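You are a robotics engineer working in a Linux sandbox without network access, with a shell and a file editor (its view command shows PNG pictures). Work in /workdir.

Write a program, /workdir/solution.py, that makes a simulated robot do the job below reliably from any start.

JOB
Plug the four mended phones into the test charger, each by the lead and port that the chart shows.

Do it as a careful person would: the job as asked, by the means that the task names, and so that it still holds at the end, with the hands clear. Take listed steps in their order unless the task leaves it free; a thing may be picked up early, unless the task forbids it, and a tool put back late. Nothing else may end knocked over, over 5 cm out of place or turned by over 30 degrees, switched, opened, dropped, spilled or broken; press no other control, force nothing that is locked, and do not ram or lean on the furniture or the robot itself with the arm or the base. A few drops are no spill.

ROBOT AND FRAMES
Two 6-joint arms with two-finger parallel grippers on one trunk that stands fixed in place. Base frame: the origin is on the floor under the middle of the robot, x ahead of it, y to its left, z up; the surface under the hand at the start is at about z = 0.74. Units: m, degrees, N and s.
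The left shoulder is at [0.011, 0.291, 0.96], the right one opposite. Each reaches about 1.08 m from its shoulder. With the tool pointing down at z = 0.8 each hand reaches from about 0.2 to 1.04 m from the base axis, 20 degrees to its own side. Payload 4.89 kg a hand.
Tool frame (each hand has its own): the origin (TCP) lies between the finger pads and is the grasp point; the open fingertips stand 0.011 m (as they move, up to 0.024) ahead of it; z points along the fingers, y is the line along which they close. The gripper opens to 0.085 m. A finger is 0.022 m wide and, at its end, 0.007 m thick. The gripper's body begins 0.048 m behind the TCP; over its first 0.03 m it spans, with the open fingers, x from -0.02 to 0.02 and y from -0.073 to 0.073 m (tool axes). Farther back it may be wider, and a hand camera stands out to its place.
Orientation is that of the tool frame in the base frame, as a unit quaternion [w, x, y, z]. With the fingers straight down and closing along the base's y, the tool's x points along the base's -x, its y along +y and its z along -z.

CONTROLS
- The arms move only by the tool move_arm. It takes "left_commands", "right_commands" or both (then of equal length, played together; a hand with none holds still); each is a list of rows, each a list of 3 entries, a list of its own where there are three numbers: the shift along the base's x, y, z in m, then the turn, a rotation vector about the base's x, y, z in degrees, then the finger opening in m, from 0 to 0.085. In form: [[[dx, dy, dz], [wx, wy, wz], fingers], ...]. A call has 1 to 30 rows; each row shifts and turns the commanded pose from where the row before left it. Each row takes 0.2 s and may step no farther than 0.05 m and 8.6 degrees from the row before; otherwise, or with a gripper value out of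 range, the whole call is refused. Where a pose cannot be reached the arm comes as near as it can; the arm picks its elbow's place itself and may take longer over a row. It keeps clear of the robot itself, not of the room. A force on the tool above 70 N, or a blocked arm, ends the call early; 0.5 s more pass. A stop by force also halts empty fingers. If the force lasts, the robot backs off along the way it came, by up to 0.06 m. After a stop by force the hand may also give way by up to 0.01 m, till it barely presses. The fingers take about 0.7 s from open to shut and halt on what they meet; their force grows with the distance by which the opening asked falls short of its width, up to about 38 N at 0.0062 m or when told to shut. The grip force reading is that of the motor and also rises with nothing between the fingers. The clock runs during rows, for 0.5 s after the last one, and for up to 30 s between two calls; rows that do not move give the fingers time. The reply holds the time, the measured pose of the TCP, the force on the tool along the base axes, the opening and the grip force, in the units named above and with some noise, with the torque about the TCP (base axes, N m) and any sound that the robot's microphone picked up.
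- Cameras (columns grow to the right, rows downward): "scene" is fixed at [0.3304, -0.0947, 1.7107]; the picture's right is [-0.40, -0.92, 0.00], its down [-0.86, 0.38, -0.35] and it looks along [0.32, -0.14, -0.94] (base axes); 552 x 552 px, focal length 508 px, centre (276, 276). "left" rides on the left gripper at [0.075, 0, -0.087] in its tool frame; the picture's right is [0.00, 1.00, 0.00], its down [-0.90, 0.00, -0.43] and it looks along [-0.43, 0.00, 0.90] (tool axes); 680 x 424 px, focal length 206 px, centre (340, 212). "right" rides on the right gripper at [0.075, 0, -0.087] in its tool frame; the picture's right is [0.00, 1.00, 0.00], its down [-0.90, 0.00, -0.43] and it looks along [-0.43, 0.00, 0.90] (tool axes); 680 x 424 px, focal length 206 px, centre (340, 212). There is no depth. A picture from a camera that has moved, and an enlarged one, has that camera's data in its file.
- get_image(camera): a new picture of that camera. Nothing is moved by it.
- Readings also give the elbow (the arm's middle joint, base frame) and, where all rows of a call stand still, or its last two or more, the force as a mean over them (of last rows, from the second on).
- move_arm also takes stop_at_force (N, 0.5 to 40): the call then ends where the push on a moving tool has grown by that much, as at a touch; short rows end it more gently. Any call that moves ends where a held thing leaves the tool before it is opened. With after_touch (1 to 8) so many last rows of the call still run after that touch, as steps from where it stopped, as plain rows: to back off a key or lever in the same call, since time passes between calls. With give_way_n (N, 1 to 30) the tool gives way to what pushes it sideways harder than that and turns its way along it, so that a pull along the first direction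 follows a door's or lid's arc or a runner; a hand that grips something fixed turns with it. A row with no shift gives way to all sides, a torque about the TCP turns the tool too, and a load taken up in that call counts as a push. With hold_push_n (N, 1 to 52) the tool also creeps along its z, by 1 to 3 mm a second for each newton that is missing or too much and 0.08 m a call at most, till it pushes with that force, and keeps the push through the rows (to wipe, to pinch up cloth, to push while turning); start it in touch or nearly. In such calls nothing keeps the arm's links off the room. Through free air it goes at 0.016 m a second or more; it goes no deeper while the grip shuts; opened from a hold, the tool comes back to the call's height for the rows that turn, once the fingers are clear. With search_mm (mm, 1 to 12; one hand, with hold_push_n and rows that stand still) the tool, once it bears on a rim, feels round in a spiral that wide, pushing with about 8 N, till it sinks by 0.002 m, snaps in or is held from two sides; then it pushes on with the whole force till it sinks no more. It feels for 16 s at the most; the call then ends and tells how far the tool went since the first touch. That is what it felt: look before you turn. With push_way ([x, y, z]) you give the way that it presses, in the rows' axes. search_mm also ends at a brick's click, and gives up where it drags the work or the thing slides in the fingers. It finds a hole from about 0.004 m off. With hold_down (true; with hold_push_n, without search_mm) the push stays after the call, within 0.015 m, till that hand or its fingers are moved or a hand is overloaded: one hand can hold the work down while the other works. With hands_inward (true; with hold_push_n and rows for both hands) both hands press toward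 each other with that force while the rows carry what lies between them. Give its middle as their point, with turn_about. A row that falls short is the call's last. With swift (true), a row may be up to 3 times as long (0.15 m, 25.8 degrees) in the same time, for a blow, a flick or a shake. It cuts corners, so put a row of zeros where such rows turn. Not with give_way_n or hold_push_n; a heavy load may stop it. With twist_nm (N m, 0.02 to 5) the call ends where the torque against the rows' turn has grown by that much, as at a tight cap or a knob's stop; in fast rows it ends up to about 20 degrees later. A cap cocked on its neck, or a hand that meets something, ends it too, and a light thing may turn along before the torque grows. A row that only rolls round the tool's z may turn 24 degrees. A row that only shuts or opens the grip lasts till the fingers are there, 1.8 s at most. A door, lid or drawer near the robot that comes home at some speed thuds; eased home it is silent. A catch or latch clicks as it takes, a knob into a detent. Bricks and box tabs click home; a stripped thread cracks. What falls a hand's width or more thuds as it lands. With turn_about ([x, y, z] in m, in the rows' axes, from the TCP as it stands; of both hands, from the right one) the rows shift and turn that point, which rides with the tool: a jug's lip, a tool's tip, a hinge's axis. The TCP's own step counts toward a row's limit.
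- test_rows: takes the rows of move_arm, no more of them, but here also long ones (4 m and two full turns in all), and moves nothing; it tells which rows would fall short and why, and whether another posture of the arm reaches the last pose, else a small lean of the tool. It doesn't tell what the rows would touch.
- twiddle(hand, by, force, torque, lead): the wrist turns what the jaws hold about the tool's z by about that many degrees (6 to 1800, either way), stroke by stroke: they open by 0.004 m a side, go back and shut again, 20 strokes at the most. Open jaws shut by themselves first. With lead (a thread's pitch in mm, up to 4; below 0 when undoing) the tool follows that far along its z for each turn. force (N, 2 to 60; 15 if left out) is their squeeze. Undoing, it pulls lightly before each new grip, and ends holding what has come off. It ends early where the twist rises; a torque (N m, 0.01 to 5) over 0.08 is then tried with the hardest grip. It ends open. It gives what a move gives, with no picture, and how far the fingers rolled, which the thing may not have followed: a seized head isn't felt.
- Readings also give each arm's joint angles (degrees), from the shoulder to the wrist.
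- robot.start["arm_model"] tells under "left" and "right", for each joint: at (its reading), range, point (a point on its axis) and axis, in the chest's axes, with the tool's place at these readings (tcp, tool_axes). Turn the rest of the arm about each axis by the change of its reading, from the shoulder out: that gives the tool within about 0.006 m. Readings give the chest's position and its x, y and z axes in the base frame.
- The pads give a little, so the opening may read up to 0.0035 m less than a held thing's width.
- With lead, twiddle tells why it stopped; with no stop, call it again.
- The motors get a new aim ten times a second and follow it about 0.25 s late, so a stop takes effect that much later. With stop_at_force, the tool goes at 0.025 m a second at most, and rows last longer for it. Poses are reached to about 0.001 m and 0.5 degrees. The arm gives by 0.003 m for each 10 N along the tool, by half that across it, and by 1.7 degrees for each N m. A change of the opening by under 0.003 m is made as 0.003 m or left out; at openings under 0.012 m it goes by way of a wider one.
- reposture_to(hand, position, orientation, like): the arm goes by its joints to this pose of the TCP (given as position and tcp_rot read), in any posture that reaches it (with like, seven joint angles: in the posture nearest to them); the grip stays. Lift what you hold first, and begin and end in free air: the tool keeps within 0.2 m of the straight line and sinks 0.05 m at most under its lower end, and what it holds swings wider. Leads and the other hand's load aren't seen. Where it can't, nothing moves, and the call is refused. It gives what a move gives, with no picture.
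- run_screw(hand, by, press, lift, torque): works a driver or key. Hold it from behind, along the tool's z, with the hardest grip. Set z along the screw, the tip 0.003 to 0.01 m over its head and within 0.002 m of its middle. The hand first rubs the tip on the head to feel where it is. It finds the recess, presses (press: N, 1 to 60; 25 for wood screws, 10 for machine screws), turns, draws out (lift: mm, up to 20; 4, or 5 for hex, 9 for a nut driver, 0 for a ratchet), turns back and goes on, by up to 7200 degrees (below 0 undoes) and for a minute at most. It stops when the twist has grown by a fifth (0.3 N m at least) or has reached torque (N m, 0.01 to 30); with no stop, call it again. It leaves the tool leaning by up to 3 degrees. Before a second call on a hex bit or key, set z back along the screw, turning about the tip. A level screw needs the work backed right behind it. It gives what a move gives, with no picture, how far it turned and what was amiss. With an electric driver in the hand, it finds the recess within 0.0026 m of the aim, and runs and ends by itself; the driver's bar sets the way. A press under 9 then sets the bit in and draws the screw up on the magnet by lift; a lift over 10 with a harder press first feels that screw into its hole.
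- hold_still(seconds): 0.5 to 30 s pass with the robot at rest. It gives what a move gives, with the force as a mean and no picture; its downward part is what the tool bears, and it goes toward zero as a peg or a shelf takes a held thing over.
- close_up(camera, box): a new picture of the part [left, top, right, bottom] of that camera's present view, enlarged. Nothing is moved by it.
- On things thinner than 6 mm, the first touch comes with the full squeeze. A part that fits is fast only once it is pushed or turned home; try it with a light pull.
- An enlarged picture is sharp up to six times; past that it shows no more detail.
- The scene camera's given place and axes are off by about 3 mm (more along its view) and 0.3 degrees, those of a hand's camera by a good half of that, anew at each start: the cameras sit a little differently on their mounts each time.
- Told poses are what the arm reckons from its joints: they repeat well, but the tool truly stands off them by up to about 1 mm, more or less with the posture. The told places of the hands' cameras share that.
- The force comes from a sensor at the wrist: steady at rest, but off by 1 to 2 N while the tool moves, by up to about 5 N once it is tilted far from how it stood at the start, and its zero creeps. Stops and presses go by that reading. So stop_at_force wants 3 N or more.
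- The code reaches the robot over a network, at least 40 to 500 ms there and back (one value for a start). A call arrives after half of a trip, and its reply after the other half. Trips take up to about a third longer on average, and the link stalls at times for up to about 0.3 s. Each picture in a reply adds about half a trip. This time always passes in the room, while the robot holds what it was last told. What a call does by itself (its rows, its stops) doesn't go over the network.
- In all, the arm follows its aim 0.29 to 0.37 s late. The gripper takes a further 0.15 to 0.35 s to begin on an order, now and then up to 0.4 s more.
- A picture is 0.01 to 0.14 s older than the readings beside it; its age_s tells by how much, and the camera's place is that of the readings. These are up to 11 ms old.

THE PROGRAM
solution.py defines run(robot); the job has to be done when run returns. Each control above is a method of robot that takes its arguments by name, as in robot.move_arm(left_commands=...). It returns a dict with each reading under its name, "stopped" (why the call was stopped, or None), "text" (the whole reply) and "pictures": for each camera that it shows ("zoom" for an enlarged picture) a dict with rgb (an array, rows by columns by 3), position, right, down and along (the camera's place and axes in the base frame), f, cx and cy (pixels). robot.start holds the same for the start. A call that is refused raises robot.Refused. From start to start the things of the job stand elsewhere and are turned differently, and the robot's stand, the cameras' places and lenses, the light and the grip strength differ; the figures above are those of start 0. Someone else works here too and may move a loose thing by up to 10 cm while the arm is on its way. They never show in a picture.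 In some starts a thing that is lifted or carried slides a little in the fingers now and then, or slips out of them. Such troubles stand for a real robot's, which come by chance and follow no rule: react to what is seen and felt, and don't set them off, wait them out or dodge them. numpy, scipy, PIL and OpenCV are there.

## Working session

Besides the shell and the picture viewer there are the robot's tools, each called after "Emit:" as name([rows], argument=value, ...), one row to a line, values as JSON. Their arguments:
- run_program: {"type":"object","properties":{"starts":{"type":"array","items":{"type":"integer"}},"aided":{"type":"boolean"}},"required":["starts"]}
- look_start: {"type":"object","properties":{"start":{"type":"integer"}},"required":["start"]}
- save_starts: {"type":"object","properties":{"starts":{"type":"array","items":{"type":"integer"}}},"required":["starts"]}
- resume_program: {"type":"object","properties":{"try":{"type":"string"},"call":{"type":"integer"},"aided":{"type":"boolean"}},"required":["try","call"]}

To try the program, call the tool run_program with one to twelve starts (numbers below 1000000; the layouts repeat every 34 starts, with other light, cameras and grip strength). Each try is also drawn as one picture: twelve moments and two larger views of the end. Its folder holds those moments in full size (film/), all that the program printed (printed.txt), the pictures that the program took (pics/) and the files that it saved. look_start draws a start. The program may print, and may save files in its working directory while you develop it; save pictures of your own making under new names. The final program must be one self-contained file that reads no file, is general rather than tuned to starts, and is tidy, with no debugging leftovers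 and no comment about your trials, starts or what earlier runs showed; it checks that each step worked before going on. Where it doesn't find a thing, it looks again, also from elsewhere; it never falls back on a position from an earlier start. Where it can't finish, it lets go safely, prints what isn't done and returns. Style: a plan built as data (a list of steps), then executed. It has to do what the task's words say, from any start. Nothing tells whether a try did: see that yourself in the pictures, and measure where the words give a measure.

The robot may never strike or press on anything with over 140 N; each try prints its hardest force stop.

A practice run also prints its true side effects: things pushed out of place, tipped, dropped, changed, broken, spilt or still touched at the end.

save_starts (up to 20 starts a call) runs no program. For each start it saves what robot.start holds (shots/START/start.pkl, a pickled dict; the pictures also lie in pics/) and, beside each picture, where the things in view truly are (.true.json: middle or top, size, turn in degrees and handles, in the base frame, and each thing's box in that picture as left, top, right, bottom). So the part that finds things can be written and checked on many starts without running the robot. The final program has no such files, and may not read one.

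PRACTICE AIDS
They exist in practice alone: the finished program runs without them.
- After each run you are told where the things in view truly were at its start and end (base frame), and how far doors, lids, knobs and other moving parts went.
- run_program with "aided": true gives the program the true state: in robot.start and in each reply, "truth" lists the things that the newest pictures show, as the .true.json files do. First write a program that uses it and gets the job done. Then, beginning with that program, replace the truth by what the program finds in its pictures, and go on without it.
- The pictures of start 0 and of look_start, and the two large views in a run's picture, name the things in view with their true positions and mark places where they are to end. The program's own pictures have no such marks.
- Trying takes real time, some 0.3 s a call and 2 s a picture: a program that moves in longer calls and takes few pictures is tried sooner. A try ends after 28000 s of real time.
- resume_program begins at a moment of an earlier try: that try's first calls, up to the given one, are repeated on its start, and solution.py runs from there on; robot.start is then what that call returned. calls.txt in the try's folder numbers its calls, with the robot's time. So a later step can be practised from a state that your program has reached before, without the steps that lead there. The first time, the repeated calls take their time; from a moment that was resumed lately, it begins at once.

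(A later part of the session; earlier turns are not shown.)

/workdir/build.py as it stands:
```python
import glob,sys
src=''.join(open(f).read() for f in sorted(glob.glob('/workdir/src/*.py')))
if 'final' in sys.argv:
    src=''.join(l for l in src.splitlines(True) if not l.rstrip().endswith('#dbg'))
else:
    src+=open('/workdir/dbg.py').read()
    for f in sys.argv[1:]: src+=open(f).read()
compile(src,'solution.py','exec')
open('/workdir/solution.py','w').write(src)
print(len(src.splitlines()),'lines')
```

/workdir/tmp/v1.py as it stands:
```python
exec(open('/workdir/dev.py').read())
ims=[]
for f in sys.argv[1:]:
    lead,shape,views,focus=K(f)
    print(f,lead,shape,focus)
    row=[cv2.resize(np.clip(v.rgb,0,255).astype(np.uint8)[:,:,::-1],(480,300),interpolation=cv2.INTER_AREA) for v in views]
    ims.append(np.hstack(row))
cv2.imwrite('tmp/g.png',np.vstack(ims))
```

```bash
cd /workdir && cat src/f_grasp.py src/d_leads.py
```

```text
# ---------------------------------------------------------------- grasps

@dataclass
class Grasp:
    """Where the tool closes, and from what opening; part is what it takes, behind how far that is from the plug."""
    pose: Pose
    opening: float
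    cost: float
    part: Pose
    behind: float = 0.0


def hand_balls(opening):
    """Balls (x, y, z, radius) in the tool's frame that fill the hand; the fingertips' corners first."""
    half, tip = opening / 2, FINGER_WIDTH / 2
    finger = [(x * tip, half + y, FINGER_REACH, 0) for x in (-1, 1) for y in (0, 0.007)]
    linkage = [(x * 0.008, half + y, z, radius) for x in (-1, 1)
               for y, z, radius in ((0.005, 0.012, 0.004), (0.01, -0.002, 0.005), (0.022, -0.028, 0.009),
                                    (0.04, -0.05, 0.012), (0.048, -0.068, 0.012))]
    body = [(0, 0, -z, 0.043) for z in (0.09, 0.13, 0.17, 0.22, 0.27)] + [(0.081, 0, -0.1, 0.02), (-0.05, 0, -0.108, 0.026)]
    return np.array([(x, side * y, z, radius) for x, y, z, radius in finger + linkage for side in (-1, 1)] + body)


class Workplace:
    """What the hand must keep clear of, as boxes about the charger."""

    def __init__(self, charger, phones):
        def box(low, high):
            return Box(charger.shifted(charger.R @ (np.add(low, high) / 2)), np.subtract(high, low))

        rack, _, top = charger.local(phones).mean(axis=0)
        table = -CHARGER_SIZE[2]
        self.table = charger.p[2] + table
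        self.fixtures = [
            box((PORT_BEHIND_MIDDLE - 0.0305, -0.094, table), (0.0245 - PORT_BEHIND_MIDDLE, 0.094, 0)),
            box((-0.013, -0.112, table), (0.007, 0.112, table + 0.006)),
            box((rack - 0.028, -0.178, table), (rack + 0.028, 0.178, table + 0.006)),
            box((rack - 0.012, -0.165, table), (rack + 0.012, 0.165, table + 0.05)),
            box((rack - 0.007, -0.157, table), (rack + 0.007, 0.157, top)),
        ]
        self.surroundings = [
            box((rack + 0.06, -0.6, table), (0.6, 0.8, 0.4)),
            box((-0.21, 0.255, table), (0.05, 0.6, table + 0.008)),
            box((-0.21, 0.264, table), (0.05, 0.6, table + 0.032)),
            box((-1, -1, -1), (1, -0.44, 1)),
        ]

    def clearance(self, model, tool, opening):
        """The least room about the hand, the wrist and the forearm; the fingertips may touch the table."""
        joints = model.solve(tool)
        if joints is None:
            return -np.inf
        balls = hand_balls(opening)
        elbow, *wrist = model.forward(joints)[1][2:5]
        middles = np.vstack([tool.place(balls[:, :3]), wrist, np.linspace(elbow, wrist[0], 5)])
        radii = np.r_[balls[:, 3], 0.065, 0.06, np.full(5, 0.06)]
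        return min(np.min(middles[8:, 2] - radii[8:]) - self.table + 0.002,
                   *(np.min(box.distance(middles) - radii) for box in self.fixtures + self.surroundings))

    def admits(self, model, tool, opening):
        """Whether the hand can come to a pose along its fingers, and leave it so."""
        return (self.clearance(model, tool, opening) > 0.002
                and self.clearance(model, tool.backed_off(HOVER), opening) > 0.005)


def in_the_way(tool, opening, points, radii):
    """How deep the closing fingers would cut into these balls, but for the nearest two."""
    if len(points) < 3:
        return -0.01
    swept = Box(tool.shifted(tool.R[:, 2] * (FINGER_REACH - 0.03)), np.array([FINGER_WIDTH, opening + 0.015, 0.06]))
    return float(np.sort(radii - swept.distance(points))[-3])


def lowest_fingertip(tool, opening):
    return tool.place(hand_balls(opening)[:8, :3])[:, 2].min()


def best_grasp(grasps, model, workplace, points, radii):
    """The cheapest grasp that the arm can reach and that is free of fixtures and cords."""
    for grasp in grasps:
        grasp.cost += 1000 * max(in_the_way(grasp.pose, grasp.opening, points, radii) + 0.0015, 0)
    for grasp in sorted(grasps, key=lambda grasp: grasp.cost):
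        if in_the_way(grasp.pose, grasp.opening, points, radii) < 0.0005:
            grasp.pose, joints = model.nearest_roll(grasp.pose)
            if joints is not None and workplace.admits(model, grasp.pose, grasp.opening):
                return grasp
    return None


def hold_of(shape, lean):
    """The pose in the tool's frame of a plug that is held at this lean, its front left free."""
    length, _, thickness = shape.body
    orientation = turn(Y, -90) @ tool_frame(0, lean)
    foremost, deepest = (orientation @ [side * FINGER_WIDTH / 2, 0, FINGER_REACH] for side in (1, -1))
    return Pose(np.array([length / 2 - 0.003 - foremost[0], 0, thickness / 2 + 0.002 - deepest[2]]), orientation).inverse()


def plugging_grasps(plug, table):
    """Grasps across a plug's width, from its cord's side, that leave its front free for the socket."""
    width = plug.shape.body[1]
    level = level_frame(plug.pose.p, plug.pose.R[:, 0])
    grasps = []
    for slant, lean, room, rise in product(range(-32, 33, 8), plug.shape.leans, (0.012, 0.006), (0, 0.0035)):
        frame = level @ Pose(np.zeros(3), turn(X, 180 + slant))
        tool = frame @ hold_of(plug.shape, lean).inverse()
        rise = max((table - lowest_fingertip(tool, width + room)) / max(-frame.R[2, 2], 0.1), rise)
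        askew = abs(plug.roll - slant)
        if rise < 0.0055 and askew < 14:
            cost = (plug.shape.leans[0] - lean) / 4 + (askew / 8) ** 2 + 1500 * max(rise - 0.002, 0) + (room < 0.01)
            grasps.append(Grasp(tool.shifted(-rise * frame.R[:, 2]), width + room, cost, plug.pose))
    return grasps


def pinches(place, direction, width, table, behind=0.0):
    """Grasps from above of a part of a lead that lies along this direction."""
    part, grasps = Pose(place, turn(Z, heading_of(direction))), []
    for way, lean, room in product((0, 180), (0, -20, 20), (0.014, 0.008)):
        heading = (heading_of(direction) + way + 180) % 360 - 180
        orientation = tool_frame(heading, lean)
        tool = Pose(place - orientation[:, 2] * (FINGER_REACH - 0.005), orientation)
        tool = tool.shifted(Z * max(table - lowest_fingertip(tool, width), 0))
        cost = 100 * behind + abs(lean) / 10 + abs(heading) / 180 + (room < 0.01)
        grasps.append(Grasp(tool, width + room, cost, part, behind))
    return grasps


def cord_pinches(points, radii, plug_place, table):
    """Grasps all along a cord, as far as it can be followed from a plug's place."""
    lengths = lengths_along(points, plug_place)
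    grasps = []
    for behind in np.arange(0.034, 0.22, 0.008):
        ahead, here, after = (np.abs(lengths - behind - by) < 0.003 for by in (-0.006, 0, 0.006))
        if ahead.any() and here.any() and after.any() and np.ptp(points[here], axis=0).max() < 0.012 and radii[here].max() < 0.0032:
            direction = unit(points[ahead].mean(axis=0) - points[after].mean(axis=0))
            if abs(direction[2]) < 0.8:
                grasps += pinches(points[here].mean(axis=0), direction, 2 * CORD_RADIUS, table, behind)
    return grasps


# ---------------------------------------------------------------- leads and plugs

@dataclass
class Plug:
    """A plug as seen; misfit is the share of its outline that the pictures contradict."""
    shape: PlugShape
    pose: Pose
    misfit: float

    @property
    def roll(self):
        """By how many degrees, from -90 to 90, it is rolled about its length out of lying flat."""
        _, across, up = self.pose.R[:, 1] @ level_frame(self.pose.p, self.pose.R[:, 0]).R
        return (np.degrees(np.arctan2(up, across)) + 90) % 180 - 90

    @property  #dbg
    def tip(self):  #dbg
        return self.pose.place([self.shape.body[0] / 2 + self.shape.tip[0], 0, 0])  #dbg


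def crossings(own, others, pixel_size):
    """In how many places the pixels of other leads cut those of one lead in two."""
    labels, _ = ndimage.label(own, np.ones((3, 3)))
    own = own & (np.bincount(labels.ravel()) * pixel_size ** 2 > 1.5e-5)[labels]
    bridges = cv2.dilate(others.astype(np.uint8), disc(2)) & cv2.dilate(own.astype(np.uint8), disc(0.009 / pixel_size))
    pieces, joined = (ndimage.label(mask, np.ones((3, 3)))[0][own] for mask in (own, own | (bridges > 0)))
    return len(set(pieces)) - len(set(joined))


def thickness_map(view, colour, pixel_size):
    """For each pixel, how many pixels it lies inside the lead's outline, also where another lead covers it."""
    closed = cv2.morphologyEx(view.masks[colour].astype(np.uint8), cv2.MORPH_CLOSE, disc(0.005 / pixel_size))
    whole = view.masks[colour] | (closed > 0) & view.other_leads(colour)
    whole = cv2.morphologyEx(whole.astype(np.uint8), cv2.MORPH_CLOSE, disc(1))
    return cv2.distanceTransform(whole, cv2.DIST_L2, cv2.DIST_MASK_PRECISE)


def lead_points(views, colour, focus):
    """Points along a lead's middle, each with the radius of the ball that fits there in all views."""
    maps = [thickness_map(view, colour, view.pixel_size(focus)) for view in views]
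    heights = np.arange(TABLE_Z, TABLE_Z + 0.25, 0.0015)
    found = []
    for view, thickness in zip(views, maps):
        ridge = (thickness >= ndimage.maximum_filter(thickness, 3) - 0.5) & (thickness > 1)
        pixels = np.argwhere(ridge)[:, ::-1]
        pixels = pixels[::1 + len(pixels) // 1500]
        if len(pixels) == 0:
            return np.zeros((0, 3)), np.zeros(0)
        rays = view.rays(pixels)
        along = view.camera.p + rays[:, None] * ((heights - view.camera.p[2]) / rays[:, 2:])[..., None]
        radii = np.array([other.sample(inside, along) * other.pixel_size(along) for other, inside in zip(views, maps)])
        best = np.argmax(radii.min(axis=0) + 0.1 * radii.mean(axis=0), axis=1)
        index = np.arange(len(pixels))
        found.append(np.column_stack([along[index, best], radii.min(axis=0)[index, best]]))
    found = np.vstack(found)
    found = found[found[:, 3] > 0.0009]
    found = found[cKDTree(found[:, :3]).query_ball_point(found[:, :3], 0.0028, return_length=True) > 3]
    found = found[np.argsort(-found[:, 3])]
    found = found[np.unique(np.round(found[:, :3] / 0.0015), axis=0, return_index=True)[1]]
    return found[:, :3], found[:, 3]


def thick_spots(points, radii):
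    """The middles of the places where a lead is thick enough to be a plug, the thickest first."""
    spots = []
    for index in np.argsort(-radii):
        if radii[index] < 0.003:
            break
        if all(np.linalg.norm(points[index] - spot) > 0.016 for spot in spots):
            near = (np.linalg.norm(points - points[index], axis=1) < 0.012) & (radii > 0.8 * radii[index])
            spots.append(points[near].mean(axis=0))
    return spots


def with_tips(points, radii):
    """A lead's balls, and more for the bare metal tips of its plugs."""
    tips = []
    for spot in thick_spots(points, radii):
        cord = points[np.abs(np.linalg.norm(points - spot, axis=1) - 0.022) < 0.008]
        if len(cord):
            tips += [spot + ahead * unit(spot - cord.mean(axis=0)) for ahead in (0.014, 0.016, 0.018, 0.019)]
    return np.vstack([points, *tips]), np.r_[radii, np.full(len(tips), 0.005)]


def lengths_along(points, start):
    """How far along a lead each of its points is from the one nearest to start; small gaps are bridged."""
    tree = cKDTree(points)
    return dijkstra(tree.sparse_distance_matrix(tree, 0.012).tocsr(), indices=tree.query(start)[1])


def ray_gaps(origin, rays, half, rounding):
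    """By how much rays miss a rounded box, all in the box's frame; negative where they hit it."""
    core = np.asarray(half) - rounding
    gaps = [(np.abs(origin[j] * rays[:, k] - origin[k] * rays[:, j]) - core[j] * np.abs(rays[:, k])
             - core[k] * np.abs(rays[:, j])) / (np.hypot(rays[:, j], rays[:, k]) + 1e-9)
            for j, k in ((1, 2), (2, 0), (0, 1))]
    return np.max(gaps, axis=0) - rounding


def outline_gaps(shape, pose, view, rays):
    """By how much a view's rays miss the coloured part of a plug: its body and its sleeve."""
    origin, rays = pose.local(view.camera.p), rays @ pose.R
    body = ray_gaps(origin, rays, np.divide(shape.body, 2), shape.rounding)
    sleeve = ray_gaps(origin + shape.body[0] / 2 * X, rays, (shape.sleeve + 0.001, 0.0025, 0.0025), 0.0024)
    return np.minimum(body, sleeve)


def plug_pixels(view, colour, shape, pose, stray):
    """A view's rays about a plug, and how far each shows the lead's colour.

    Left out are hidden rays, and those of a cord that runs on farther than stray from the plug.
    """
    size = view.pixel_size(pose.p)
    stride = max(1, int(0.0004 / size))
    offsets = stride * np.arange(-round(0.028 / size / stride), round(0.028 / size / stride) + 1)
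    pixels = np.stack(np.meshgrid(offsets, offsets), axis=-1) + view.project(pose.p).round().astype(int)
    within = np.clip(pixels, 0, np.array(view.rgb.shape[1::-1]) - 1)
    columns, rows = within[..., 0], within[..., 1]
    rays = view.rays(pixels.reshape(-1, 2))
    share = cv2.GaussianBlur(view.masks[colour].astype(np.float32), (0, 0), 0.7 * stride)[rows, columns]
    cord = (share > 0.5) & (outline_gaps(shape, pose, view, rays).reshape(share.shape) > stray)
    cord = ndimage.distance_transform_edt(~cord) * size * stride < stray + 0.001 if cord.any() else cord
    others = cv2.dilate(view.other_leads(colour).astype(np.uint8), disc(1))[rows, columns] > 0
    seen = (np.all(within == pixels, axis=-1) & ~others & ~(cord & (share > 0.1))).ravel()
    blinds = list(view.blinds)
    if pose.local(view.camera.p)[0] > shape.body[0] / 2:
        blinds.append(Box(pose.shifted(pose.R[:, 0] * (shape.body[0] + shape.tip[0]) / 2), np.array(shape.tip)))
    for box in blinds:
        seen &= ray_gaps(box.pose.local(view.camera.p), rays @ box.pose.R, box.size / 2, 0) > 0.0005
    return rays[seen], share.ravel()[seen]


def outline_misfit(views, colour, shape, pose):
    """The share of a plug's outline that each view contradicts; nan where it is hidden."""
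    shares = []
    for view in views:
        rays, share = plug_pixels(view, colour, shape, pose, stray=np.inf)
        gaps = outline_gaps(shape, pose, view, rays)
        inside, near = gaps < 0, gaps < 0.0025
        shares.append(np.sum((inside != (share > 0.5)) & near) / inside.sum() if inside.sum() > 40 else np.nan)
    return np.array(shares)


def fit_plug(views, colour, shape, guess, bands=(0.005, 0.002, 0.001), freedom=LOOSE, table=0.0):
    """Move a plug from a guessed pose till its outline agrees with all views, but not into the table."""
    change = np.zeros(6)
    for band in bands:
        pose, samples = guess.nudged(change), []
        for view in views:
            rays, share = plug_pixels(view, colour, shape, pose, stray=band + 0.0007)
            near = np.flatnonzero(np.abs(outline_gaps(shape, pose, view, rays)) < band + view.pixel_size(pose.p))
            near = near[::1 + len(near) // 1200]
            samples.append((view, rays[near], share[near], max(band / 6, 0.5 * view.pixel_size(pose.p))))

        def misses(change):
            moved = guess.nudged(change)
            sunk = table - 0.0004 - moved.p[2] + np.abs(moved.R[2]) @ shape.body / 2
            return np.concatenate([change / freedom, [max(sunk, 0) / 0.0002], *(
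                expit(-outline_gaps(shape, moved, view, rays) / soft) - share for view, rays, share, soft in samples)])

        change = least_squares(misses, change, x_scale=np.minimum(freedom, 5), max_nfev=15, ftol=1e-4).x
    pose = guess.nudged(change)
    misfits = outline_misfit(views, colour, shape, pose)
    return Plug(shape, pose, float(np.nanmean(misfits)) if np.isfinite(misfits).any() else 1.0)


def plug_at(views, colour, shape, points, spot, table):
    """The plug of this shape that best explains a thick spot of a lead."""
    distance = np.linalg.norm(points - spot, axis=1)
    axis = np.linalg.svd(points[distance < 0.022] - spot, full_matrices=False)[2][0]
    behind = (points[(distance > 0.014) & (distance < 0.03)] - spot) @ axis
    axis = -axis if np.sum(np.sign(behind)) > 0 else axis
    guesses = [level_frame(spot, way * axis) @ Pose(np.zeros(3), turn(X, roll))
               for way, roll in ((1, 0), (1, 40), (1, -40), (1, 90), (-1, 0))]
    rough = [fit_plug(views, colour, shape, guess, bands=(0.005,), table=table) for guess in guesses]
    rough.sort(key=lambda plug: plug.misfit)
    return min((fit_plug(views, colour, shape, plug.pose, bands=(0.002, 0.001), table=table) for plug in rough[:3]),
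               key=lambda plug: plug.misfit)
```

```bash
cd /workdir && python3 build.py
```

```text
1677 lines
```

Emit:
run_program(starts=[75,76,23,24,25,26])

```text
start 75: the program ran to its end; ended at 846 s after 404 calls; force stops 0; side effects: none; picture: runs/031_start75/film.png
truly, at the start (base frame, m): yellow lead middle [0.629, -0.163, 0.743]; wide yellow plug middle [0.709, -0.101, 0.744], turned -67.0 degrees; slim yellow plug middle [0.729, -0.147, 0.744], turned -67.0 degrees; blue lead middle [0.635, -0.209, 0.743]; wide blue plug middle [0.745, -0.218, 0.744], turned -103.0 degrees; slim blue plug middle [0.714, -0.258, 0.744], turned -107.0 degrees; orange lead middle [0.615, -0.38, 0.742]; wide orange plug middle [0.705, -0.334, 0.744], turned -77.0 degrees; slim orange plug middle [0.716, -0.383, 0.744], turned -77.0 degrees; red lead middle [0.691, 0.0, 0.742]; wide red plug middle [0.797, 0.0, 0.744], turned -117.0 degrees; slim red plug middle [0.774, -0.044, 0.744], turned -117.0 degrees; bridge contact middle [0.656, 0.071, 0.755], turned -90.0 degrees; minus contact middle [0.656, 0.119, 0.755], turned -90.0 degrees; plus contact middle [0.722, 0.071, 0.755], turned -90.0 degrees; bridge contact middle [0.722, 0.119, 0.755], turned -90.0 degrees
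truly, at the end (base frame, m): yellow lead middle [0.886, -0.13, 0.853]; wide yellow plug middle [0.826, -0.148, 0.789], turned 90.0 degrees; slim yellow plug middle [0.903, -0.173, 0.899], turned 92.0 degrees; blue lead middle [0.864, -0.142, 0.85]; wide blue plug middle [0.826, -0.193, 0.789], turned 90.0 degrees; slim blue plug middle [0.903, -0.092, 0.899], turned 90.0 degrees; orange lead middle [0.871, -0.293, 0.859]; wide orange plug middle [0.826, -0.237, 0.789], turned 89.0 degrees; slim orange plug middle [0.903, -0.338, 0.899], turned 91.0 degrees; red lead middle [0.875, -0.223, 0.866]; wide red plug middle [0.826, -0.281, 0.789], turned 90.0 degrees; slim red plug middle [0.903, -0.255, 0.899], turned 90.0 degrees; black phone middle [0.903, -0.256, 0.816], turned -90.0 degrees; green phone middle [0.903, -0.338, 0.816], turned -90.0 degrees; pink phone middle [0.903, -0.174, 0.816], turned -90.0 degrees; white phone middle [0.903, -0.092, 0.816], turned -90.0 degrees

start 76: the program ran to its end; ended at 922 s after 394 calls; force stops 0; side effects: none; picture: runs/031_start76/film.png
truly, at the start (base frame, m): yellow lead middle [0.666, -0.162, 0.742]; wide yellow plug middle [0.741, -0.094, 0.744], turned -63.0 degrees; slim yellow plug middle [0.765, -0.138, 0.744], turned -62.0 degrees; blue lead middle [0.649, -0.197, 0.744]; wide blue plug middle [0.75, -0.202, 0.745], turned -107.0 degrees; slim blue plug middle [0.736, -0.249, 0.744], turned -105.0 degrees; orange lead middle [0.654, -0.362, 0.742]; wide orange plug middle [0.756, -0.363, 0.744], turned -105.0 degrees; slim orange plug middle [0.743, -0.411, 0.744], turned -105.0 degrees; red lead middle [0.708, 0.004, 0.742]; wide red plug middle [0.806, 0.033, 0.744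], turned -88.0 degrees; slim red plug middle [0.808, -0.017, 0.744], turned -88.0 degrees; bridge contact middle [0.656, 0.121, 0.755], turned -90.0 degrees; minus contact middle [0.656, 0.169, 0.755], turned -90.0 degrees; plus contact middle [0.722, 0.121, 0.755], turned -90.0 degrees; bridge contact middle [0.722, 0.169, 0.755], turned -90.0 degrees
truly, at the end (base frame, m): yellow lead middle [0.88, -0.136, 0.862]; wide yellow plug middle [0.826, -0.098, 0.788], turned 90.0 degrees; slim yellow plug middle [0.903, -0.124, 0.899], turned 90.0 degrees; blue lead middle [0.883, -0.062, 0.847]; wide blue plug middle [0.826, -0.143, 0.789], turned 91.0 degrees; slim blue plug middle [0.903, -0.042, 0.899], turned 90.0 degrees; orange lead middle [0.874, -0.207, 0.869]; wide orange plug middle [0.826, -0.187, 0.788], turned 91.0 degrees; slim orange plug middle [0.903, -0.287, 0.899], turned 90.0 degrees; red lead middle [0.877, -0.182, 0.852]; wide red plug middle [0.826, -0.231, 0.788], turned 90.0 degrees; slim red plug middle [0.903, -0.206, 0.899], turned 90.0 degrees; black phone middle [0.903, -0.206, 0.816], turned -90.0 degrees; green phone middle [0.903, -0.288, 0.816], turned -90.0 degrees; pink phone middle [0.903, -0.124, 0.816], turned -90.0 degrees; white phone middle [0.903, -0.042, 0.816], turned -90.0 degrees

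start 23: the program crashed; ended at 1338 s after 619 calls; force stops 0; side effects: none; picture: runs/031_start23/film.png
truly, at the start (base frame, m): yellow lead middle [0.61, -0.077, 0.742]; wide yellow plug middle [0.712, -0.075, 0.744], turned -103.0 degrees; slim yellow plug middle [0.701, -0.124, 0.744], turned -103.0 degrees; blue lead middle [0.651, -0.202, 0.742]; wide blue plug middle [0.75, -0.176, 0.744], turned -90.0 degrees; slim blue plug middle [0.75, -0.226, 0.744], turned -90.0 degrees; orange lead middle [0.549, -0.317, 0.74]; wide orange plug middle [0.648, -0.296, 0.744], turned -93.0 degrees; slim orange plug middle [0.645, -0.346, 0.744], turned -93.0 degrees; red lead middle [0.671, -0.001, 0.742]; wide red plug middle [0.762, 0.045, 0.744], turned -78.0 degrees; slim red plug middle [0.773, -0.004, 0.744], turned -78.0 degrees; bridge contact middle [0.656, 0.121, 0.755], turned -90.0 degrees; minus contact middle [0.656, 0.169, 0.755], turned -90.0 degrees; plus contact middle [0.722, 0.121, 0.755], turned -90.0 degrees; bridge contact middle [0.722, 0.169, 0.755], turned -90.0 degrees
truly, at the end (base frame, m): yellow lead middle [0.882, -0.069, 0.855]; wide yellow plug middle [0.826, -0.099, 0.789], turned 89.0 degrees; slim yellow plug middle [0.903, -0.124, 0.899], turned 91.0 degrees; blue lead middle [0.88, -0.063, 0.845]; wide blue plug middle [0.826, -0.143, 0.789], turned 90.0 degrees; slim blue plug middle [0.903, -0.042, 0.899], turned -91.0 degrees; orange lead middle [0.879, -0.203, 0.873]; wide orange plug middle [0.826, -0.187, 0.788], turned 91.0 degrees; slim orange plug middle [0.903, -0.287, 0.899], turned 90.0 degrees; red lead middle [0.772, -0.232, 0.78]; wide red plug middle [0.826, -0.231, 0.788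], turned 90.0 degrees; slim red plug middle [0.627, -0.255, 0.744], turned 50.0 degrees; green phone middle [0.903, -0.288, 0.816], turned -90.0 degrees; black phone middle [0.903, -0.206, 0.816], turned -90.0 degrees; pink phone middle [0.903, -0.124, 0.816], turned -90.0 degrees; white phone middle [0.903, -0.042, 0.816], turned -90.0 degrees
the plug sits askew in the fingers
Traceback (most recent call last):
  File "solution.py", line 1600, in run
    job.carry_out(plan)
    ~~~~~~~~~~~~~^^^^^^
  File "solution.py", line 1588, in carry_out
    self.plug_in(step, overview) if step.gap is None else self.press_again(step)
    ~~~~~~~~~~~~^^^^^^^^^^^^^^^^
  File "solution.py", line 1550, in plug_in
    grasp = best_grasp(grasps, self.hand.model, self.workplace, *survey.about_plug())
                                                                 ~~~~~~~~~~~~~~~~~^^
  File "solution.py", line 1012, in about_plug
    outer = Box(self.plug.pose.shifted(-0.008 * self.plug.pose.R[:, 0]), np.add(self.plug.shape.body, [0.016, 0, 0]))
                ^^^^^^^^^^^^^^
AttributeError: 'NoneType' object has no attribute 'pose'

start 24: the program ran to its end; ended at 1196 s after 547 calls; force stops 0; side effects: none; picture: runs/031_start24/film.png
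truly, at the start (base frame, m): yellow lead middle [0.521, -0.124, 0.743]; wide yellow plug middle [0.619, -0.096, 0.744], turned -89.0 degrees; slim yellow plug middle [0.62, -0.146, 0.745], turned -88.0 degrees; blue lead middle [0.564, -0.17, 0.743]; wide blue plug middle [0.66, -0.205, 0.744], turned -125.0 degrees; slim blue plug middle [0.631, -0.246, 0.744], turned -124.0 degrees; orange lead middle [0.664, -0.454, 0.742]; wide orange plug middle [0.737, -0.383, 0.744], turned -60.0 degrees; slim orange plug middle [0.762, -0.426, 0.744], turned -60.0 degrees; red lead middle [0.559, 0.01, 0.742]; wide red plug middle [0.66, 0.019, 0.744], turned -100.0 degrees; slim red plug middle [0.651, -0.031, 0.744], turned -100.0 degrees; bridge contact middle [0.556, 0.121, 0.755], turned -90.0 degrees; plus contact middle [0.622, 0.121, 0.755], turned -90.0 degrees; minus contact middle [0.556, 0.169, 0.755], turned -90.0 degrees; heat sensor middle [0.686, 0.115, 0.755], turned -90.0 degrees
truly, at the end (base frame, m): yellow lead middle [0.781, -0.129, 0.863]; wide yellow plug middle [0.727, -0.099, 0.789], turned 90.0 degrees; slim yellow plug middle [0.803, -0.124, 0.899], turned 89.0 degrees; blue lead middle [0.783, -0.062, 0.847]; wide blue plug middle [0.726, -0.143, 0.788], turned 90.0 degrees; slim blue plug middle [0.803, -0.042, 0.899], turned 88.0 degrees; orange lead middle [0.774, -0.243, 0.85]; wide orange plug middle [0.726, -0.187, 0.789], turned 89.0 degrees; slim orange plug middle [0.803, -0.288, 0.899], turned 89.0 degrees; red lead middle [0.786, -0.187, 0.851]; wide red plug middle [0.726, -0.231, 0.789], turned 90.0 degrees; slim red plug middle [0.803, -0.206, 0.899], turned 90.0 degrees; black phone middle [0.803, -0.206, 0.816], turned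 -90.0 degrees; green phone middle [0.803, -0.288, 0.816], turned -90.0 degrees; pink phone middle [0.803, -0.124, 0.816], turned -90.0 degrees; white phone middle [0.803, -0.042, 0.816], turned -90.0 degrees
the right hand was held up on its way

start 25: the program ran to its end; ended at 1118 s after 520 calls; force stops 0; side effects: none; picture: runs/031_start25/film.png
truly, at the start (base frame, m): yellow lead middle [0.547, -0.133, 0.742]; wide yellow plug middle [0.658, -0.089, 0.744], turned -73.0 degrees; slim yellow plug middle [0.632, -0.16, 0.744], turned -86.0 degrees; blue lead middle [0.581, -0.224, 0.742]; wide blue plug middle [0.664, -0.183, 0.744], turned -83.0 degrees; slim blue plug middle [0.69, -0.23, 0.744], turned -80.0 degrees; orange lead middle [0.623, -0.344, 0.742]; wide orange plug middle [0.723, -0.324, 0.744], turned -93.0 degrees; slim orange plug middle [0.72, -0.374, 0.744], turned -93.0 degrees; red lead middle [0.547, 0.01, 0.742]; wide red plug middle [0.643, 0.043, 0.744], turned -85.0 degrees; slim red plug middle [0.647, -0.007, 0.744], turned -85.0 degrees; bridge contact middle [0.606, 0.121, 0.755], turned -90.0 degrees; minus contact middle [0.606, 0.169, 0.755], turned -90.0 degrees; plus contact middle [0.672, 0.121, 0.755], turned -90.0 degrees; bridge contact middle [0.672, 0.169, 0.755], turned -90.0 degrees
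truly, at the end (base frame, m): yellow lead middle [0.834, -0.068, 0.858]; wide yellow plug middle [0.776, -0.099, 0.789], turned 91.0 degrees; slim yellow plug middle [0.853, -0.124, 0.899], turned 91.0 degrees; blue lead middle [0.832, -0.063, 0.846]; wide blue plug middle [0.776, -0.143, 0.788], turned 91.0 degrees; slim blue plug middle [0.853, -0.042, 0.899], turned -92.0 degrees; orange lead middle [0.857, -0.241, 0.852]; wide orange plug middle [0.776, -0.187, 0.789], turned 88.0 degrees; slim orange plug middle [0.853, -0.288, 0.899], turned 92.0 degrees; red lead middle [0.821, -0.213, 0.848]; wide red plug middle [0.776, -0.231, 0.789], turned 91.0 degrees; slim red plug middle [0.853, -0.206, 0.899], turned 90.0 degrees; black phone middle [0.853, -0.206, 0.816], turned -90.0 degrees; green phone middle [0.853, -0.288, 0.816], turned -90.0 degrees; pink phone middle [0.853, -0.124, 0.816], turned -90.0 degrees; white phone middle [0.853, -0.042, 0.816], turned -90.0 degrees

start 26: the program ran to its end; ended at 1230 s after 484 calls; force stops 0; side effects: none; picture: runs/031_start26/film.png
truly, at the start (base frame, m): yellow lead middle [0.614, -0.175, 0.743]; wide yellow plug middle [0.713, -0.188, 0.744], turned -111.0 degrees; slim yellow plug middle [0.696, -0.238, 0.744], turned -112.0 degrees; blue lead middle [0.659, -0.242, 0.742]; wide blue plug middle [0.761, -0.241, 0.744], turned -105.0 degrees; slim blue plug middle [0.749, -0.29, 0.744], turned -104.0 degrees; orange lead middle [0.603, -0.402, 0.742]; wide orange plug middle [0.702, -0.427, 0.744], turned -119.0 degrees; slim orange plug middle [0.678, -0.471, 0.744], turned -119.0 degrees; red lead middle [0.573, -0.062, 0.742]; wide red plug middle [0.674, -0.076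, 0.744], turned -112.0 degrees; slim red plug middle [0.655, -0.122, 0.744], turned -112.0 degrees; bridge contact middle [0.656, 0.021, 0.755], turned -90.0 degrees; minus contact middle [0.656, 0.069, 0.755], turned -90.0 degrees; plus contact middle [0.722, 0.021, 0.755], turned -90.0 degrees; bridge contact middle [0.722, 0.069, 0.755], turned -90.0 degrees
truly, at the end (base frame, m): yellow lead middle [0.884, -0.174, 0.855]; wide yellow plug middle [0.826, -0.199, 0.788], turned 90.0 degrees; slim yellow plug middle [0.903, -0.224, 0.899], turned 89.0 degrees; blue lead middle [0.877, -0.166, 0.852]; wide blue plug middle [0.826, -0.243, 0.788], turned 90.0 degrees; slim blue plug middle [0.903, -0.142, 0.899], turned 89.0 degrees; orange lead middle [0.865, -0.308, 0.877]; wide orange plug middle [0.826, -0.287, 0.788], turned -90.0 degrees; slim orange plug middle [0.903, -0.388, 0.899], turned -90.0 degrees; red lead middle [0.867, -0.298, 0.851]; wide red plug middle [0.826, -0.331, 0.789], turned 91.0 degrees; slim red plug middle [0.903, -0.306, 0.899], turned 90.0 degrees; black phone middle [0.903, -0.306, 0.816], turned -90.0 degrees; green phone middle [0.903, -0.388, 0.816], turned -90.0 degrees; pink phone middle [0.903, -0.224, 0.816], turned -90.0 degrees; white phone middle [0.903, -0.141, 0.816], turned -90.0 degrees
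```

```bash
cd /workdir; for s in 75 76 23 24 25 26; do echo "=== $s"; grep -E "STEP|TROUBLE|lay_out|lane|hang_again|arm |short|early|grasp" runs/031_start$s/log.txt | cut -c1-150; done
```

```text
=== 75
STEP the orange lead into port 3 0 (59.2, 3, 49)
  grasp (np.float64(0.6), 0.029)
  lane -0.06
STEP the orange lead into the green phone 0 (163.9, 9, 92)
  grasp (np.float64(0.1), 0.025)
STEP the red lead into port 4 0 (238.1, 11, 130)
  grasp (np.float64(1.2), 0.029)
  lane 0.0
STEP the red lead into the black phone 0 (364.4, 18, 178)
  grasp (np.float64(1.8), 0.025)
STEP the yellow lead into port 1 0 (447.0, 21, 222)
  grasp (np.float64(0.4), 0.029)
  lane 0.02
STEP the yellow lead into the pink phone 0 (563.3, 29, 270)
  grasp (np.float64(0.0), 0.025)
STEP the blue lead into port 2 0 (647.9, 32, 314)
  grasp (np.float64(1.1), 0.029)
  lane 0.0
STEP the blue lead into the white phone 0 (762.1, 37, 362)
  grasp (np.float64(0.0), 0.025)
=== 76
STEP the blue lead into port 2 0 (68.7, 3, 49)
  grasp (np.float64(0.2), 0.029)
  lane 0.06
STEP the blue lead into the white phone 0 (186.7, 8, 92)
  grasp (np.float64(0.7), 0.025)
STEP the yellow lead into port 1 0 (271.6, 11, 130)
  grasp (np.float64(0.8), 0.029)
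  lane 0.0
STEP the yellow lead into the pink phone 0 (385.7, 16, 173)
  grasp (np.float64(0.0), 0.025)
STEP the red lead into port 4 0 (481.7, 20, 217)
  grasp (np.float64(1.1), 0.029)
  lane 0.0
STEP the red lead into the black phone 0 (605.5, 25, 259)
  grasp (np.float64(0.0), 0.025)
STEP the orange lead into port 3 0 (697.7, 29, 303)
  grasp (np.float64(0.8), 0.029)
  lane 0.0
STEP the orange lead into the green phone 0 (827.9, 36, 352)
  grasp (np.float64(0.0), 0.025)
=== 23
STEP the yellow lead into port 1 0 (67.4, 4, 49)
  grasp (np.float64(0.5), 0.029)
  lane 0.0
  TROUBLE the plug sits askew in the fingers
STEP the yellow lead into port 1 1 (207.5, 13, 103)
  grasp (np.float64(2.2), 0.023)
  lane -0.02
STEP the yellow lead into the pink phone 0 (336.1, 19, 153)
  grasp (np.float64(0.6), 0.025)
STEP the blue lead into port 2 0 (431.9, 21, 198)
  grasp (np.float64(0.5), 0.029)
  lane 0.0
STEP the blue lead into the white phone 0 (545.1, 26, 241)
  grasp None
  lay_out 0.0 0.0
STEP the blue lead into the white phone 1 (598.0, 28, 269)
  grasp None
  lay_out 0.0 0.1
STEP the blue lead into the white phone 2 (649.3, 31, 297)
  grasp None
  lay_out 0.0 0.1
STEP the blue lead into the white phone 3 (708.1, 34, 331)
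  grasp (np.float64(1.4), 0.025)
STEP the orange lead into port 3 0 (793.2, 36, 370)
  grasp (np.float64(0.8), 0.029)
  lane 0.0
STEP the orange lead into the green phone 0 (918.5, 44, 419)
  grasp (np.float64(0.0), 0.025)
STEP the red lead into port 4 0 (1011.7, 48, 463)
  grasp (np.float64(0.7), 0.029)
  lane 0.0
STEP the red lead into the black phone 0 (1146.2, 56, 511)
  grasp None
  lay_out 0.0 0.0
STEP the red lead into the black phone 1 (1210.3, 61, 545)
  grasp None
  lay_out 0.0 0.1
STEP the red lead into the black phone 2 (1269.9, 65, 579)
  grasp None
  lay_out 0.0 0.0
STEP the red lead into the black phone 3 (1329.1, 69, 613)
=== 24
STEP the orange lead into port 3 0 (66.6, 4, 49)
  grasp (np.float64(6.9), 0.029)
  lane -0.06
STEP the orange lead into the green phone 0 (181.7, 8, 92)
  grasp (np.float64(4.0), 0.025)
STEP the red lead into port 4 0 (282.6, 11, 141)
  grasp (np.float64(1.3), 0.029)
  lane -0.02
STEP the red lead into the black phone 0 (401.9, 15, 183)
  grasp None
  lay_out 0.0 0.7
  arm thud None
STEP the red lead into the black phone 1 (461.7, 19, 217)
  grasp (np.float64(0.7), 0.025)
STEP the blue lead into port 2 0 (608.5, 23, 294)
  grasp (np.float64(0.8), 0.029)
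  lane -0.06
STEP the blue lead into the white phone 0 (717.1, 28, 336)
  grasp (np.float64(1.0), 0.025)
STEP the yellow lead into port 1 0 (800.0, 31, 374)
  grasp None
  lay_out 0.0 0.4
  arm None stopped in row 2 (right hand): the held thing left the tool; the commanded pose is now the measured one
  short [ 0.6046 -0.0812  0.884 ] [ 0.6039 -0.0815  0.7892] [ 19.8  35.5  99.  134.4  89.9 -52.4]
  TROUBLE the right hand was held up on its way
STEP the yellow lead into port 1 1 (865.1, 41, 408)
  grasp None
  lay_out 0.0 0.4
STEP the yellow lead into port 1 2 (961.9, 50, 444)
  grasp (np.float64(0.8), 0.029)
  lane 0.0
STEP the yellow lead into the pink phone 0 (1106.4, 59, 505)
  grasp (np.float64(0.1), 0.025)
=== 25
STEP the yellow lead into port 1 0 (65.9, 4, 49)
  grasp (np.float64(0.1), 0.029)
  lane 0.0
STEP the yellow lead into the pink phone 0 (190.1, 13, 98)
  grasp None
  lay_out 0.0 0.0
STEP the yellow lead into the pink phone 1 (252.1, 16, 132)
  grasp (np.float64(0.4), 0.025)
STEP the blue lead into port 2 0 (334.7, 18, 171)
  grasp (np.float64(0.1), 0.029)
  lane 0.0
STEP the blue lead into the white phone 0 (444.4, 22, 213)
  grasp None
  lay_out 0.0 0.0
STEP the blue lead into the white phone 1 (495.6, 24, 241)
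  grasp None
  lay_out 0.0 0.1
STEP the blue lead into the white phone 2 (555.8, 27, 275)
  grasp None
  lay_out 0.0 0.1
STEP the blue lead into the white phone 3 (613.6, 30, 309)
  grasp (np.float64(0.7), 0.025)
STEP the orange lead into port 3 0 (701.2, 33, 348)
  grasp (np.float64(0.4), 0.029)
  lane 0.0
STEP the orange lead into the green phone 0 (814.9, 37, 391)
  grasp (np.float64(0.0), 0.025)
STEP the red lead into port 4 0 (898.5, 40, 430)
  grasp (np.float64(0.8), 0.029)
  lane 0.0
STEP the red lead into the black phone 0 (1028.8, 48, 478)
  grasp (np.float64(0.1), 0.025)
=== 26
STEP the yellow lead into port 1 0 (83.0, 4, 49)
  grasp (np.float64(0.1), 0.029)
  lane 0.04
STEP the yellow lead into the pink phone 0 (222.5, 11, 98)
  grasp None
  lay_out 0.0 0.0
STEP the yellow lead into the pink phone 1 (296.6, 14, 132)
  grasp (np.float64(0.5), 0.025)
STEP the blue lead into port 2 0 (391.8, 16, 171)
  grasp (np.float64(0.3), 0.029)
  lane 0.0
STEP the blue lead into the white phone 0 (515.7, 20, 213)
  grasp (np.float64(0.0), 0.025)
STEP the orange lead into port 3 0 (635.0, 23, 263)
  grasp None
  lay_out 0.0 0.2
STEP the orange lead into port 3 1 (736.2, 30, 300)
  grasp (np.float64(0.2), 0.029)
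  lane 0.0
STEP the orange lead into the green phone 0 (874.6, 36, 349)
  grasp (np.float64(0.0), 0.025)
STEP the red lead into port 4 0 (981.6, 39, 393)
  grasp (np.float64(0.5), 0.029)
  lane 0.0
STEP the red lead into the black phone 0 (1128.5, 48, 442)
  grasp (np.float64(0.1), 0.025)
```

```bash
cd /workdir && cat tmp/m.py; grep -n -A60 "STEP the red lead into the black phone 0" runs/031_start23/log.txt | cut -c1-170; ls runs/031_start23 | grep -E "^(w|k|s)" | tr '\n' ' '
```

```text
import sys,cv2,numpy as np
n=int(sys.argv[1]); ims=[]
for f in sys.argv[2:]:
    im=cv2.resize(cv2.imread(f),(1500//n,int(1500/n*424/680)),interpolation=cv2.INTER_AREA); cv2.putText(im,f.split('/')[-1],(4,16),0,0.55,(0,255,255),1); ims.append(im)
while len(ims)%n: ims.append(ims[0]*0)
cv2.imwrite('tmp/g.png',np.vstack([np.hstack(ims[i:i+n]) for i in range(0,len(ims),n)]))
210:STEP the red lead into the black phone 0 (1146.2, 56, 511)
211-  kept 82 survey
212-  spot 0.12 1.0 slim p[ 0.6934 -0.2049  0.7506] head -175 pitch -26 roll -89
213-  spot 0.48 1.0 slim p[ 0.893  -0.201   0.8146] head -15 pitch 61 roll -49
214-  kept 83 survey
215-  spot 0.11 1.0 slim p[ 0.6926 -0.205   0.7503] head -177 pitch -25 roll -90
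216-  grasp None
217-  lay_out 0.0 0.0
218-  closed 0.008 [0.3 0.  0.4]
219-  lay_pose [-0.189 -0.083 -0.036] -130 -52
220-review ['the red lead into the black phone']
221-review ['the red lead into the black phone']
222-  covered red 1
223-STEP the red lead into the black phone 1 (1210.3, 61, 545)
224-  kept 85 survey
225-  spot 0.12 1.0 slim p[ 0.6352 -0.2372  0.7504] head -157 pitch -24 roll -88
226-  kept 86 survey
227-  spot 0.11 1.0 slim p[ 0.6339 -0.2376  0.7501] head -159 pitch -22 roll 88
228-  grasp None
229-  lay_out 0.0 0.1
230-  closed 0.008 [0.3 0.4 0.3]
231-  lay_pose [-0.184 -0.017 -0.036] -145 -52
232-review ['the red lead into the black phone']
233-review ['the red lead into the black phone']
234-  covered red 1
235-STEP the red lead into the black phone 2 (1269.9, 65, 579)
236-  kept 88 survey
237-  spot 0.12 1.0 slim p[ 0.6357 -0.1761  0.7501] head -179 pitch -24 roll -89
238-  kept 89 survey
239-  spot 0.1 1.0 slim p[ 0.6351 -0.1762  0.7501] head -180 pitch -22 roll -89
240-  grasp None
241-  lay_out 0.0 0.0
242-  closed 0.008 [ 0.1 -0.5  0.5]
243-  lay_pose [-0.189 -0.083 -0.036] 125 -52
244-review ['the red lead into the black phone']
245-review ['the red lead into the black phone']
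246-  covered red 1
247-STEP the red lead into the black phone 3 (1329.1, 69, 613)
248-  kept 91 survey
249-  spot 0.49 1.0 slim p[ 0.7945 -0.2129  0.7759] head -149 pitch -4 roll -40
k001_survey.pkl k002_survey.pkl k008_inspect.pkl k010_survey.pkl k011_survey.pkl k017_inspect.pkl k020_survey.pkl k023_inspect.pkl k027_survey.pkl k033_inspect.pkl k037_survey.pkl k040_survey.pkl k043_survey.pkl k044_survey.pkl k047_survey.pkl k050_inspect.pkl k054_survey.pkl k055_survey.pkl k061_inspect.pkl k065_survey.pkl k066_survey.pkl k069_inspect.pkl k072_survey.pkl k073_survey.pkl k079_inspect.pkl k082_survey.pkl k083_survey.pkl k085_survey.pkl k086_survey.pkl k088_survey.pkl k089_survey.pkl k091_survey.pkl s003_survey.png s004_hover.png s009_inspect.png s012_survey.png s013_hover.png s018_inspect.png s021_survey.png s022_hover.png s024_inspect.png s026_review.png s028_survey.png s029_hover.png s034_inspect.png s036_review.png s038_survey.png s039_review.png s041_survey.png s042_review.png s045_survey.png s046_review.png s048_survey.png s049_hover.png s051_inspect.png s053_review.png s056_survey.png s057_hover.png s062_inspect.png s064_review.png s067_survey.png s068_hover.png s070_inspect.png s074_survey.png s075_hover.png s080_inspect.png s084_survey.png s087_survey.png s090_survey.png solution.py w005_way2.jpg w006_way4.jpg w007_way6.jpg w014_way2.jpg w015_way4.jpg w016_way6.jpg w019_left.jpg w025_left.jpg w030_way2.jpg w031_way4.jpg w032_way6.jpg w035_left.jpg w052_left.jpg w058_way2.jpg w059_way4.jpg w060_way6.jpg w063_left.jpg w071_left.jpg w076_way2.jpg w077_way4.jpg w078_way6.jpg w081_left.jpg 
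```

```bash
cd /workdir && grep -A22 -E "STEP the yellow lead into port 1 0" runs/031_start23/log.txt | cut -c1-170;  grep -A40 -E "STEP the red lead into the black phone 0" runs/031_start24/log.txt | cut -c1-170; grep -A40 -E "STEP the yellow lead into port 1 0" runs/031_start24/log.txt | cut -c1-170
```

```text
STEP the yellow lead into port 1 0 (67.4, 4, 49)
  kept 1 survey
  spot 0.08 0.4 wide p[ 0.7105 -0.074   0.7439] head -13 pitch 0 roll -2
  spot 0.26 0.16 wide p[ 0.6998 -0.123   0.7432] head -14 pitch 0 roll 0
  spot 0.08 0.37 wide p[ 0.7105 -0.074   0.7439] head -13 pitch 0 roll -2
  kept 2 survey
  spot 0.07 0.38 wide p[ 0.7107 -0.0742  0.7439] head -13 pitch 0 roll -1
  spot 0.25 0.13 wide p[ 0.6996 -0.1223  0.7448] head -13 pitch -0 roll 34
  spot 0.27 0.16 wide p[ 0.6999 -0.123   0.7432] head -14 pitch -0 roll 0
  grasp (np.float64(0.5), 0.029)
  hover 0.06 wide p[ 0.7108 -0.0743  0.7439] head -13 pitch 0 roll -0
  closed 0.0172 [-0.7  0.7  0.5]
  lane 0.0
  kept 8 inspect
  tilt [ 0.1 10.2 -0. ]
  inspect [0.04 0.1 ] [ 1.6  0.6 -0.9] [ 0.1 10.2 -0. ] wide p[ 0.8248 -0.0971  0.8215] head -179 pitch -80 roll 0
  TROUBLE the plug sits askew in the fingers
review ['the yellow lead into port 1']
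review ['the yellow lead into port 1']
  covered yellow 0
  covered blue 0
  covered orange 0
  covered red 0
STEP the red lead into the black phone 0 (401.9, 15, 183)
  kept 27 survey
  spot 0.11 1.0 slim p[ 0.5948 -0.2261  0.7494] head -163 pitch -20 roll -90
  spot 0.48 1.0 slim p[ 0.7151 -0.2002  0.7935] head -154 pitch -50 roll -76
  spot 0.47 1.0 slim p[ 0.7948 -0.2227  0.8556] head 87 pitch 23 roll 42
  kept 28 survey
  spot 0.12 1.0 slim p[ 0.5939 -0.2267  0.7493] head -164 pitch -19 roll -90
  grasp None
  lay_out 0.0 0.7
  closed 0.013 [0.5 0.5 0.1]
  lay_pose [-0.189 -0.083 -0.036] 140 0
  arm thud None
review ['the red lead into the black phone']
review ['the red lead into the black phone']
  covered yellow 1
  covered blue 2
  covered red 2
STEP the red lead into the black phone 1 (461.7, 19, 217)
  kept 30 survey
  spot 0.1 1.0 slim p[ 0.6013 -0.2608  0.7447] head -131 pitch -3 roll 7
  kept 31 survey
  spot 0.11 1.0 slim p[ 0.6012 -0.2608  0.7449] head -131 pitch -4 roll 7
  grasp (np.float64(0.7), 0.025)
  hover 0.09 slim p[ 0.6009 -0.2608  0.7448] head -131 pitch -4 roll 4
  closed 0.0133 [-0.3 -0.7 -0.1]
  kept 34 inspect
  tilt [-0.1  5.   0. ]
  inspect [0.05 0.55] [0.4 0.2 2.8] [-0.   0.1 -0. ] slim p[ 0.807  -0.2058  0.9294] head 0 pitch -90 roll -0
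  push 20 [ 0.2 -0.2 -0.5] None 0.013
  push 20 [ 0.4 -0.3 -1.7] None 0.013
  push 20 [0.2 0.1 0.3] None 0.013
  push 20 [ 0.2 -0.7 -1.8] None 0.013
  push 20 [ 0.3 -0.1  1.1] None 0.013
  kept 36 inspect
  tilt [0.  3.3 0. ]
  inspect [0.05 0.39] [-0.3  0.   0.5] [ 0.  0. -0.] slim p[ 0.8041 -0.206   0.931 ] head 140 pitch -90 roll -52
  push 20 [-0.2  0.2 -0.4] None 0.013
  push 20 [-0.1  1.1  0.2] None 0.013
  push 20 [ 0.  -1.2 -0.7] None 0.013
  push 20 [-0.1  0.4 -3.1] None 0.013
  push 20 [6.4 0.5 2.3] snap 0.013
STEP the yellow lead into port 1 0 (800.0, 31, 374)
  kept 54 survey
  spot 0.11 0.39 wide p[ 0.6042 -0.0819  0.7455] head 72 pitch 4 roll 4
  spot 0.31 0.32 wide p[ 0.5967 -0.12    0.7449] head 61 pitch -1 roll -5
  spot 0.35 0.37 wide p[ 0.5921 -0.1264  0.7471] head -124 pitch -0 roll 27
  kept 55 survey
  spot 0.1 0.39 wide p[ 0.6042 -0.0814  0.745 ] head 72 pitch 4 roll 1
  spot 0.32 0.24 wide p[ 0.5968 -0.12    0.7444] head 61 pitch 0 roll 3
  spot 0.34 0.24 wide p[ 0.5968 -0.1201  0.748 ] head 58 pitch 13 roll 20
  grasp None
  lay_out 0.0 0.4
  closed 0.0173 [ 0.4  0.2 -0. ]
  lay_pose [-0.07   0.08  -0.036] 0 0
  arm None stopped in row 2 (right hand): the held thing left the tool; the commanded pose is now the measured one
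  short [ 0.6046 -0.0812  0.884 ] [ 0.6039 -0.0815  0.7892] [ 19.8  35.5  99.  134.4  89.9 -52.4]
  TROUBLE the right hand was held up on its way
review ['the yellow lead into port 1']
review ['the yellow lead into port 1']
  covered yellow 1
STEP the yellow lead into port 1 1 (865.1, 41, 408)
  kept 57 survey
  spot 0.09 0.35 wide p[ 0.6057 -0.0819  0.7455] head 70 pitch 7 roll -0
  spot 0.33 0.36 wide p[ 0.5979 -0.1194  0.7448] head 59 pitch 3 roll -0
  spot 0.1 0.35 wide p[ 0.6056 -0.0822  0.7452] head 70 pitch 5 roll 0
  kept 58 survey
  spot 0.09 0.35 wide p[ 0.6055 -0.0819  0.7457] head 71 pitch 7 roll -0
  spot 0.33 0.24 wide p[ 0.5975 -0.1185  0.7443] head 62 pitch -0 roll 2
  grasp None
  lay_out 0.0 0.4
  closed 0.0169 [ 0.3  0.4 -0.8]
  lay_pose [-0.07   0.08  -0.036] 0 0
review ['the yellow lead into port 1']
review ['the yellow lead into port 1']
  covered yellow 1
STEP the yellow lead into port 1 2 (961.9, 50, 444)
  kept 60 survey
  spot 0.13 0.39 wide p[ 0.6492 -0.0709  0.7447] head 34 pitch 3 roll -0
  spot 0.5 0.46 wide p[ 0.568  -0.1096  0.7481] head -6 pitch 0 roll 85
  spot 0.14 0.34 wide p[ 0.6491 -0.071   0.7448] head 34 pitch 3 roll 0
  kept 61 survey
  spot 0.08 0.36 wide p[ 0.6495 -0.0704  0.7442] head 33 pitch 1 roll -0
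```

```bash
cd /workdir && r=runs/031_start23; python3 tmp/m.py 3 $r/w076* $r/w077* $r/w078* $r/w081* $r/w058* $r/w059* $r/w060* $r/w063* $r/w030* $r/w031* $r/w032* $r/w035* && cp tmp/g.png tmp/g1.png; python3 tmp/v1.py $r/k082_survey.pkl $r/k085_survey.pkl $r/k088_survey.pkl $r/k091_survey.pkl
```

```text
runs/031_start23/k082_survey.pkl red slim [ 0.8189 -0.1896  0.7397]
runs/031_start23/k085_survey.pkl red slim [ 0.7891 -0.1941  0.7397]
runs/031_start23/k088_survey.pkl red slim [ 0.7859 -0.1962  0.7397]
runs/031_start23/k091_survey.pkl red slim [ 0.7856 -0.2052  0.7397]
```

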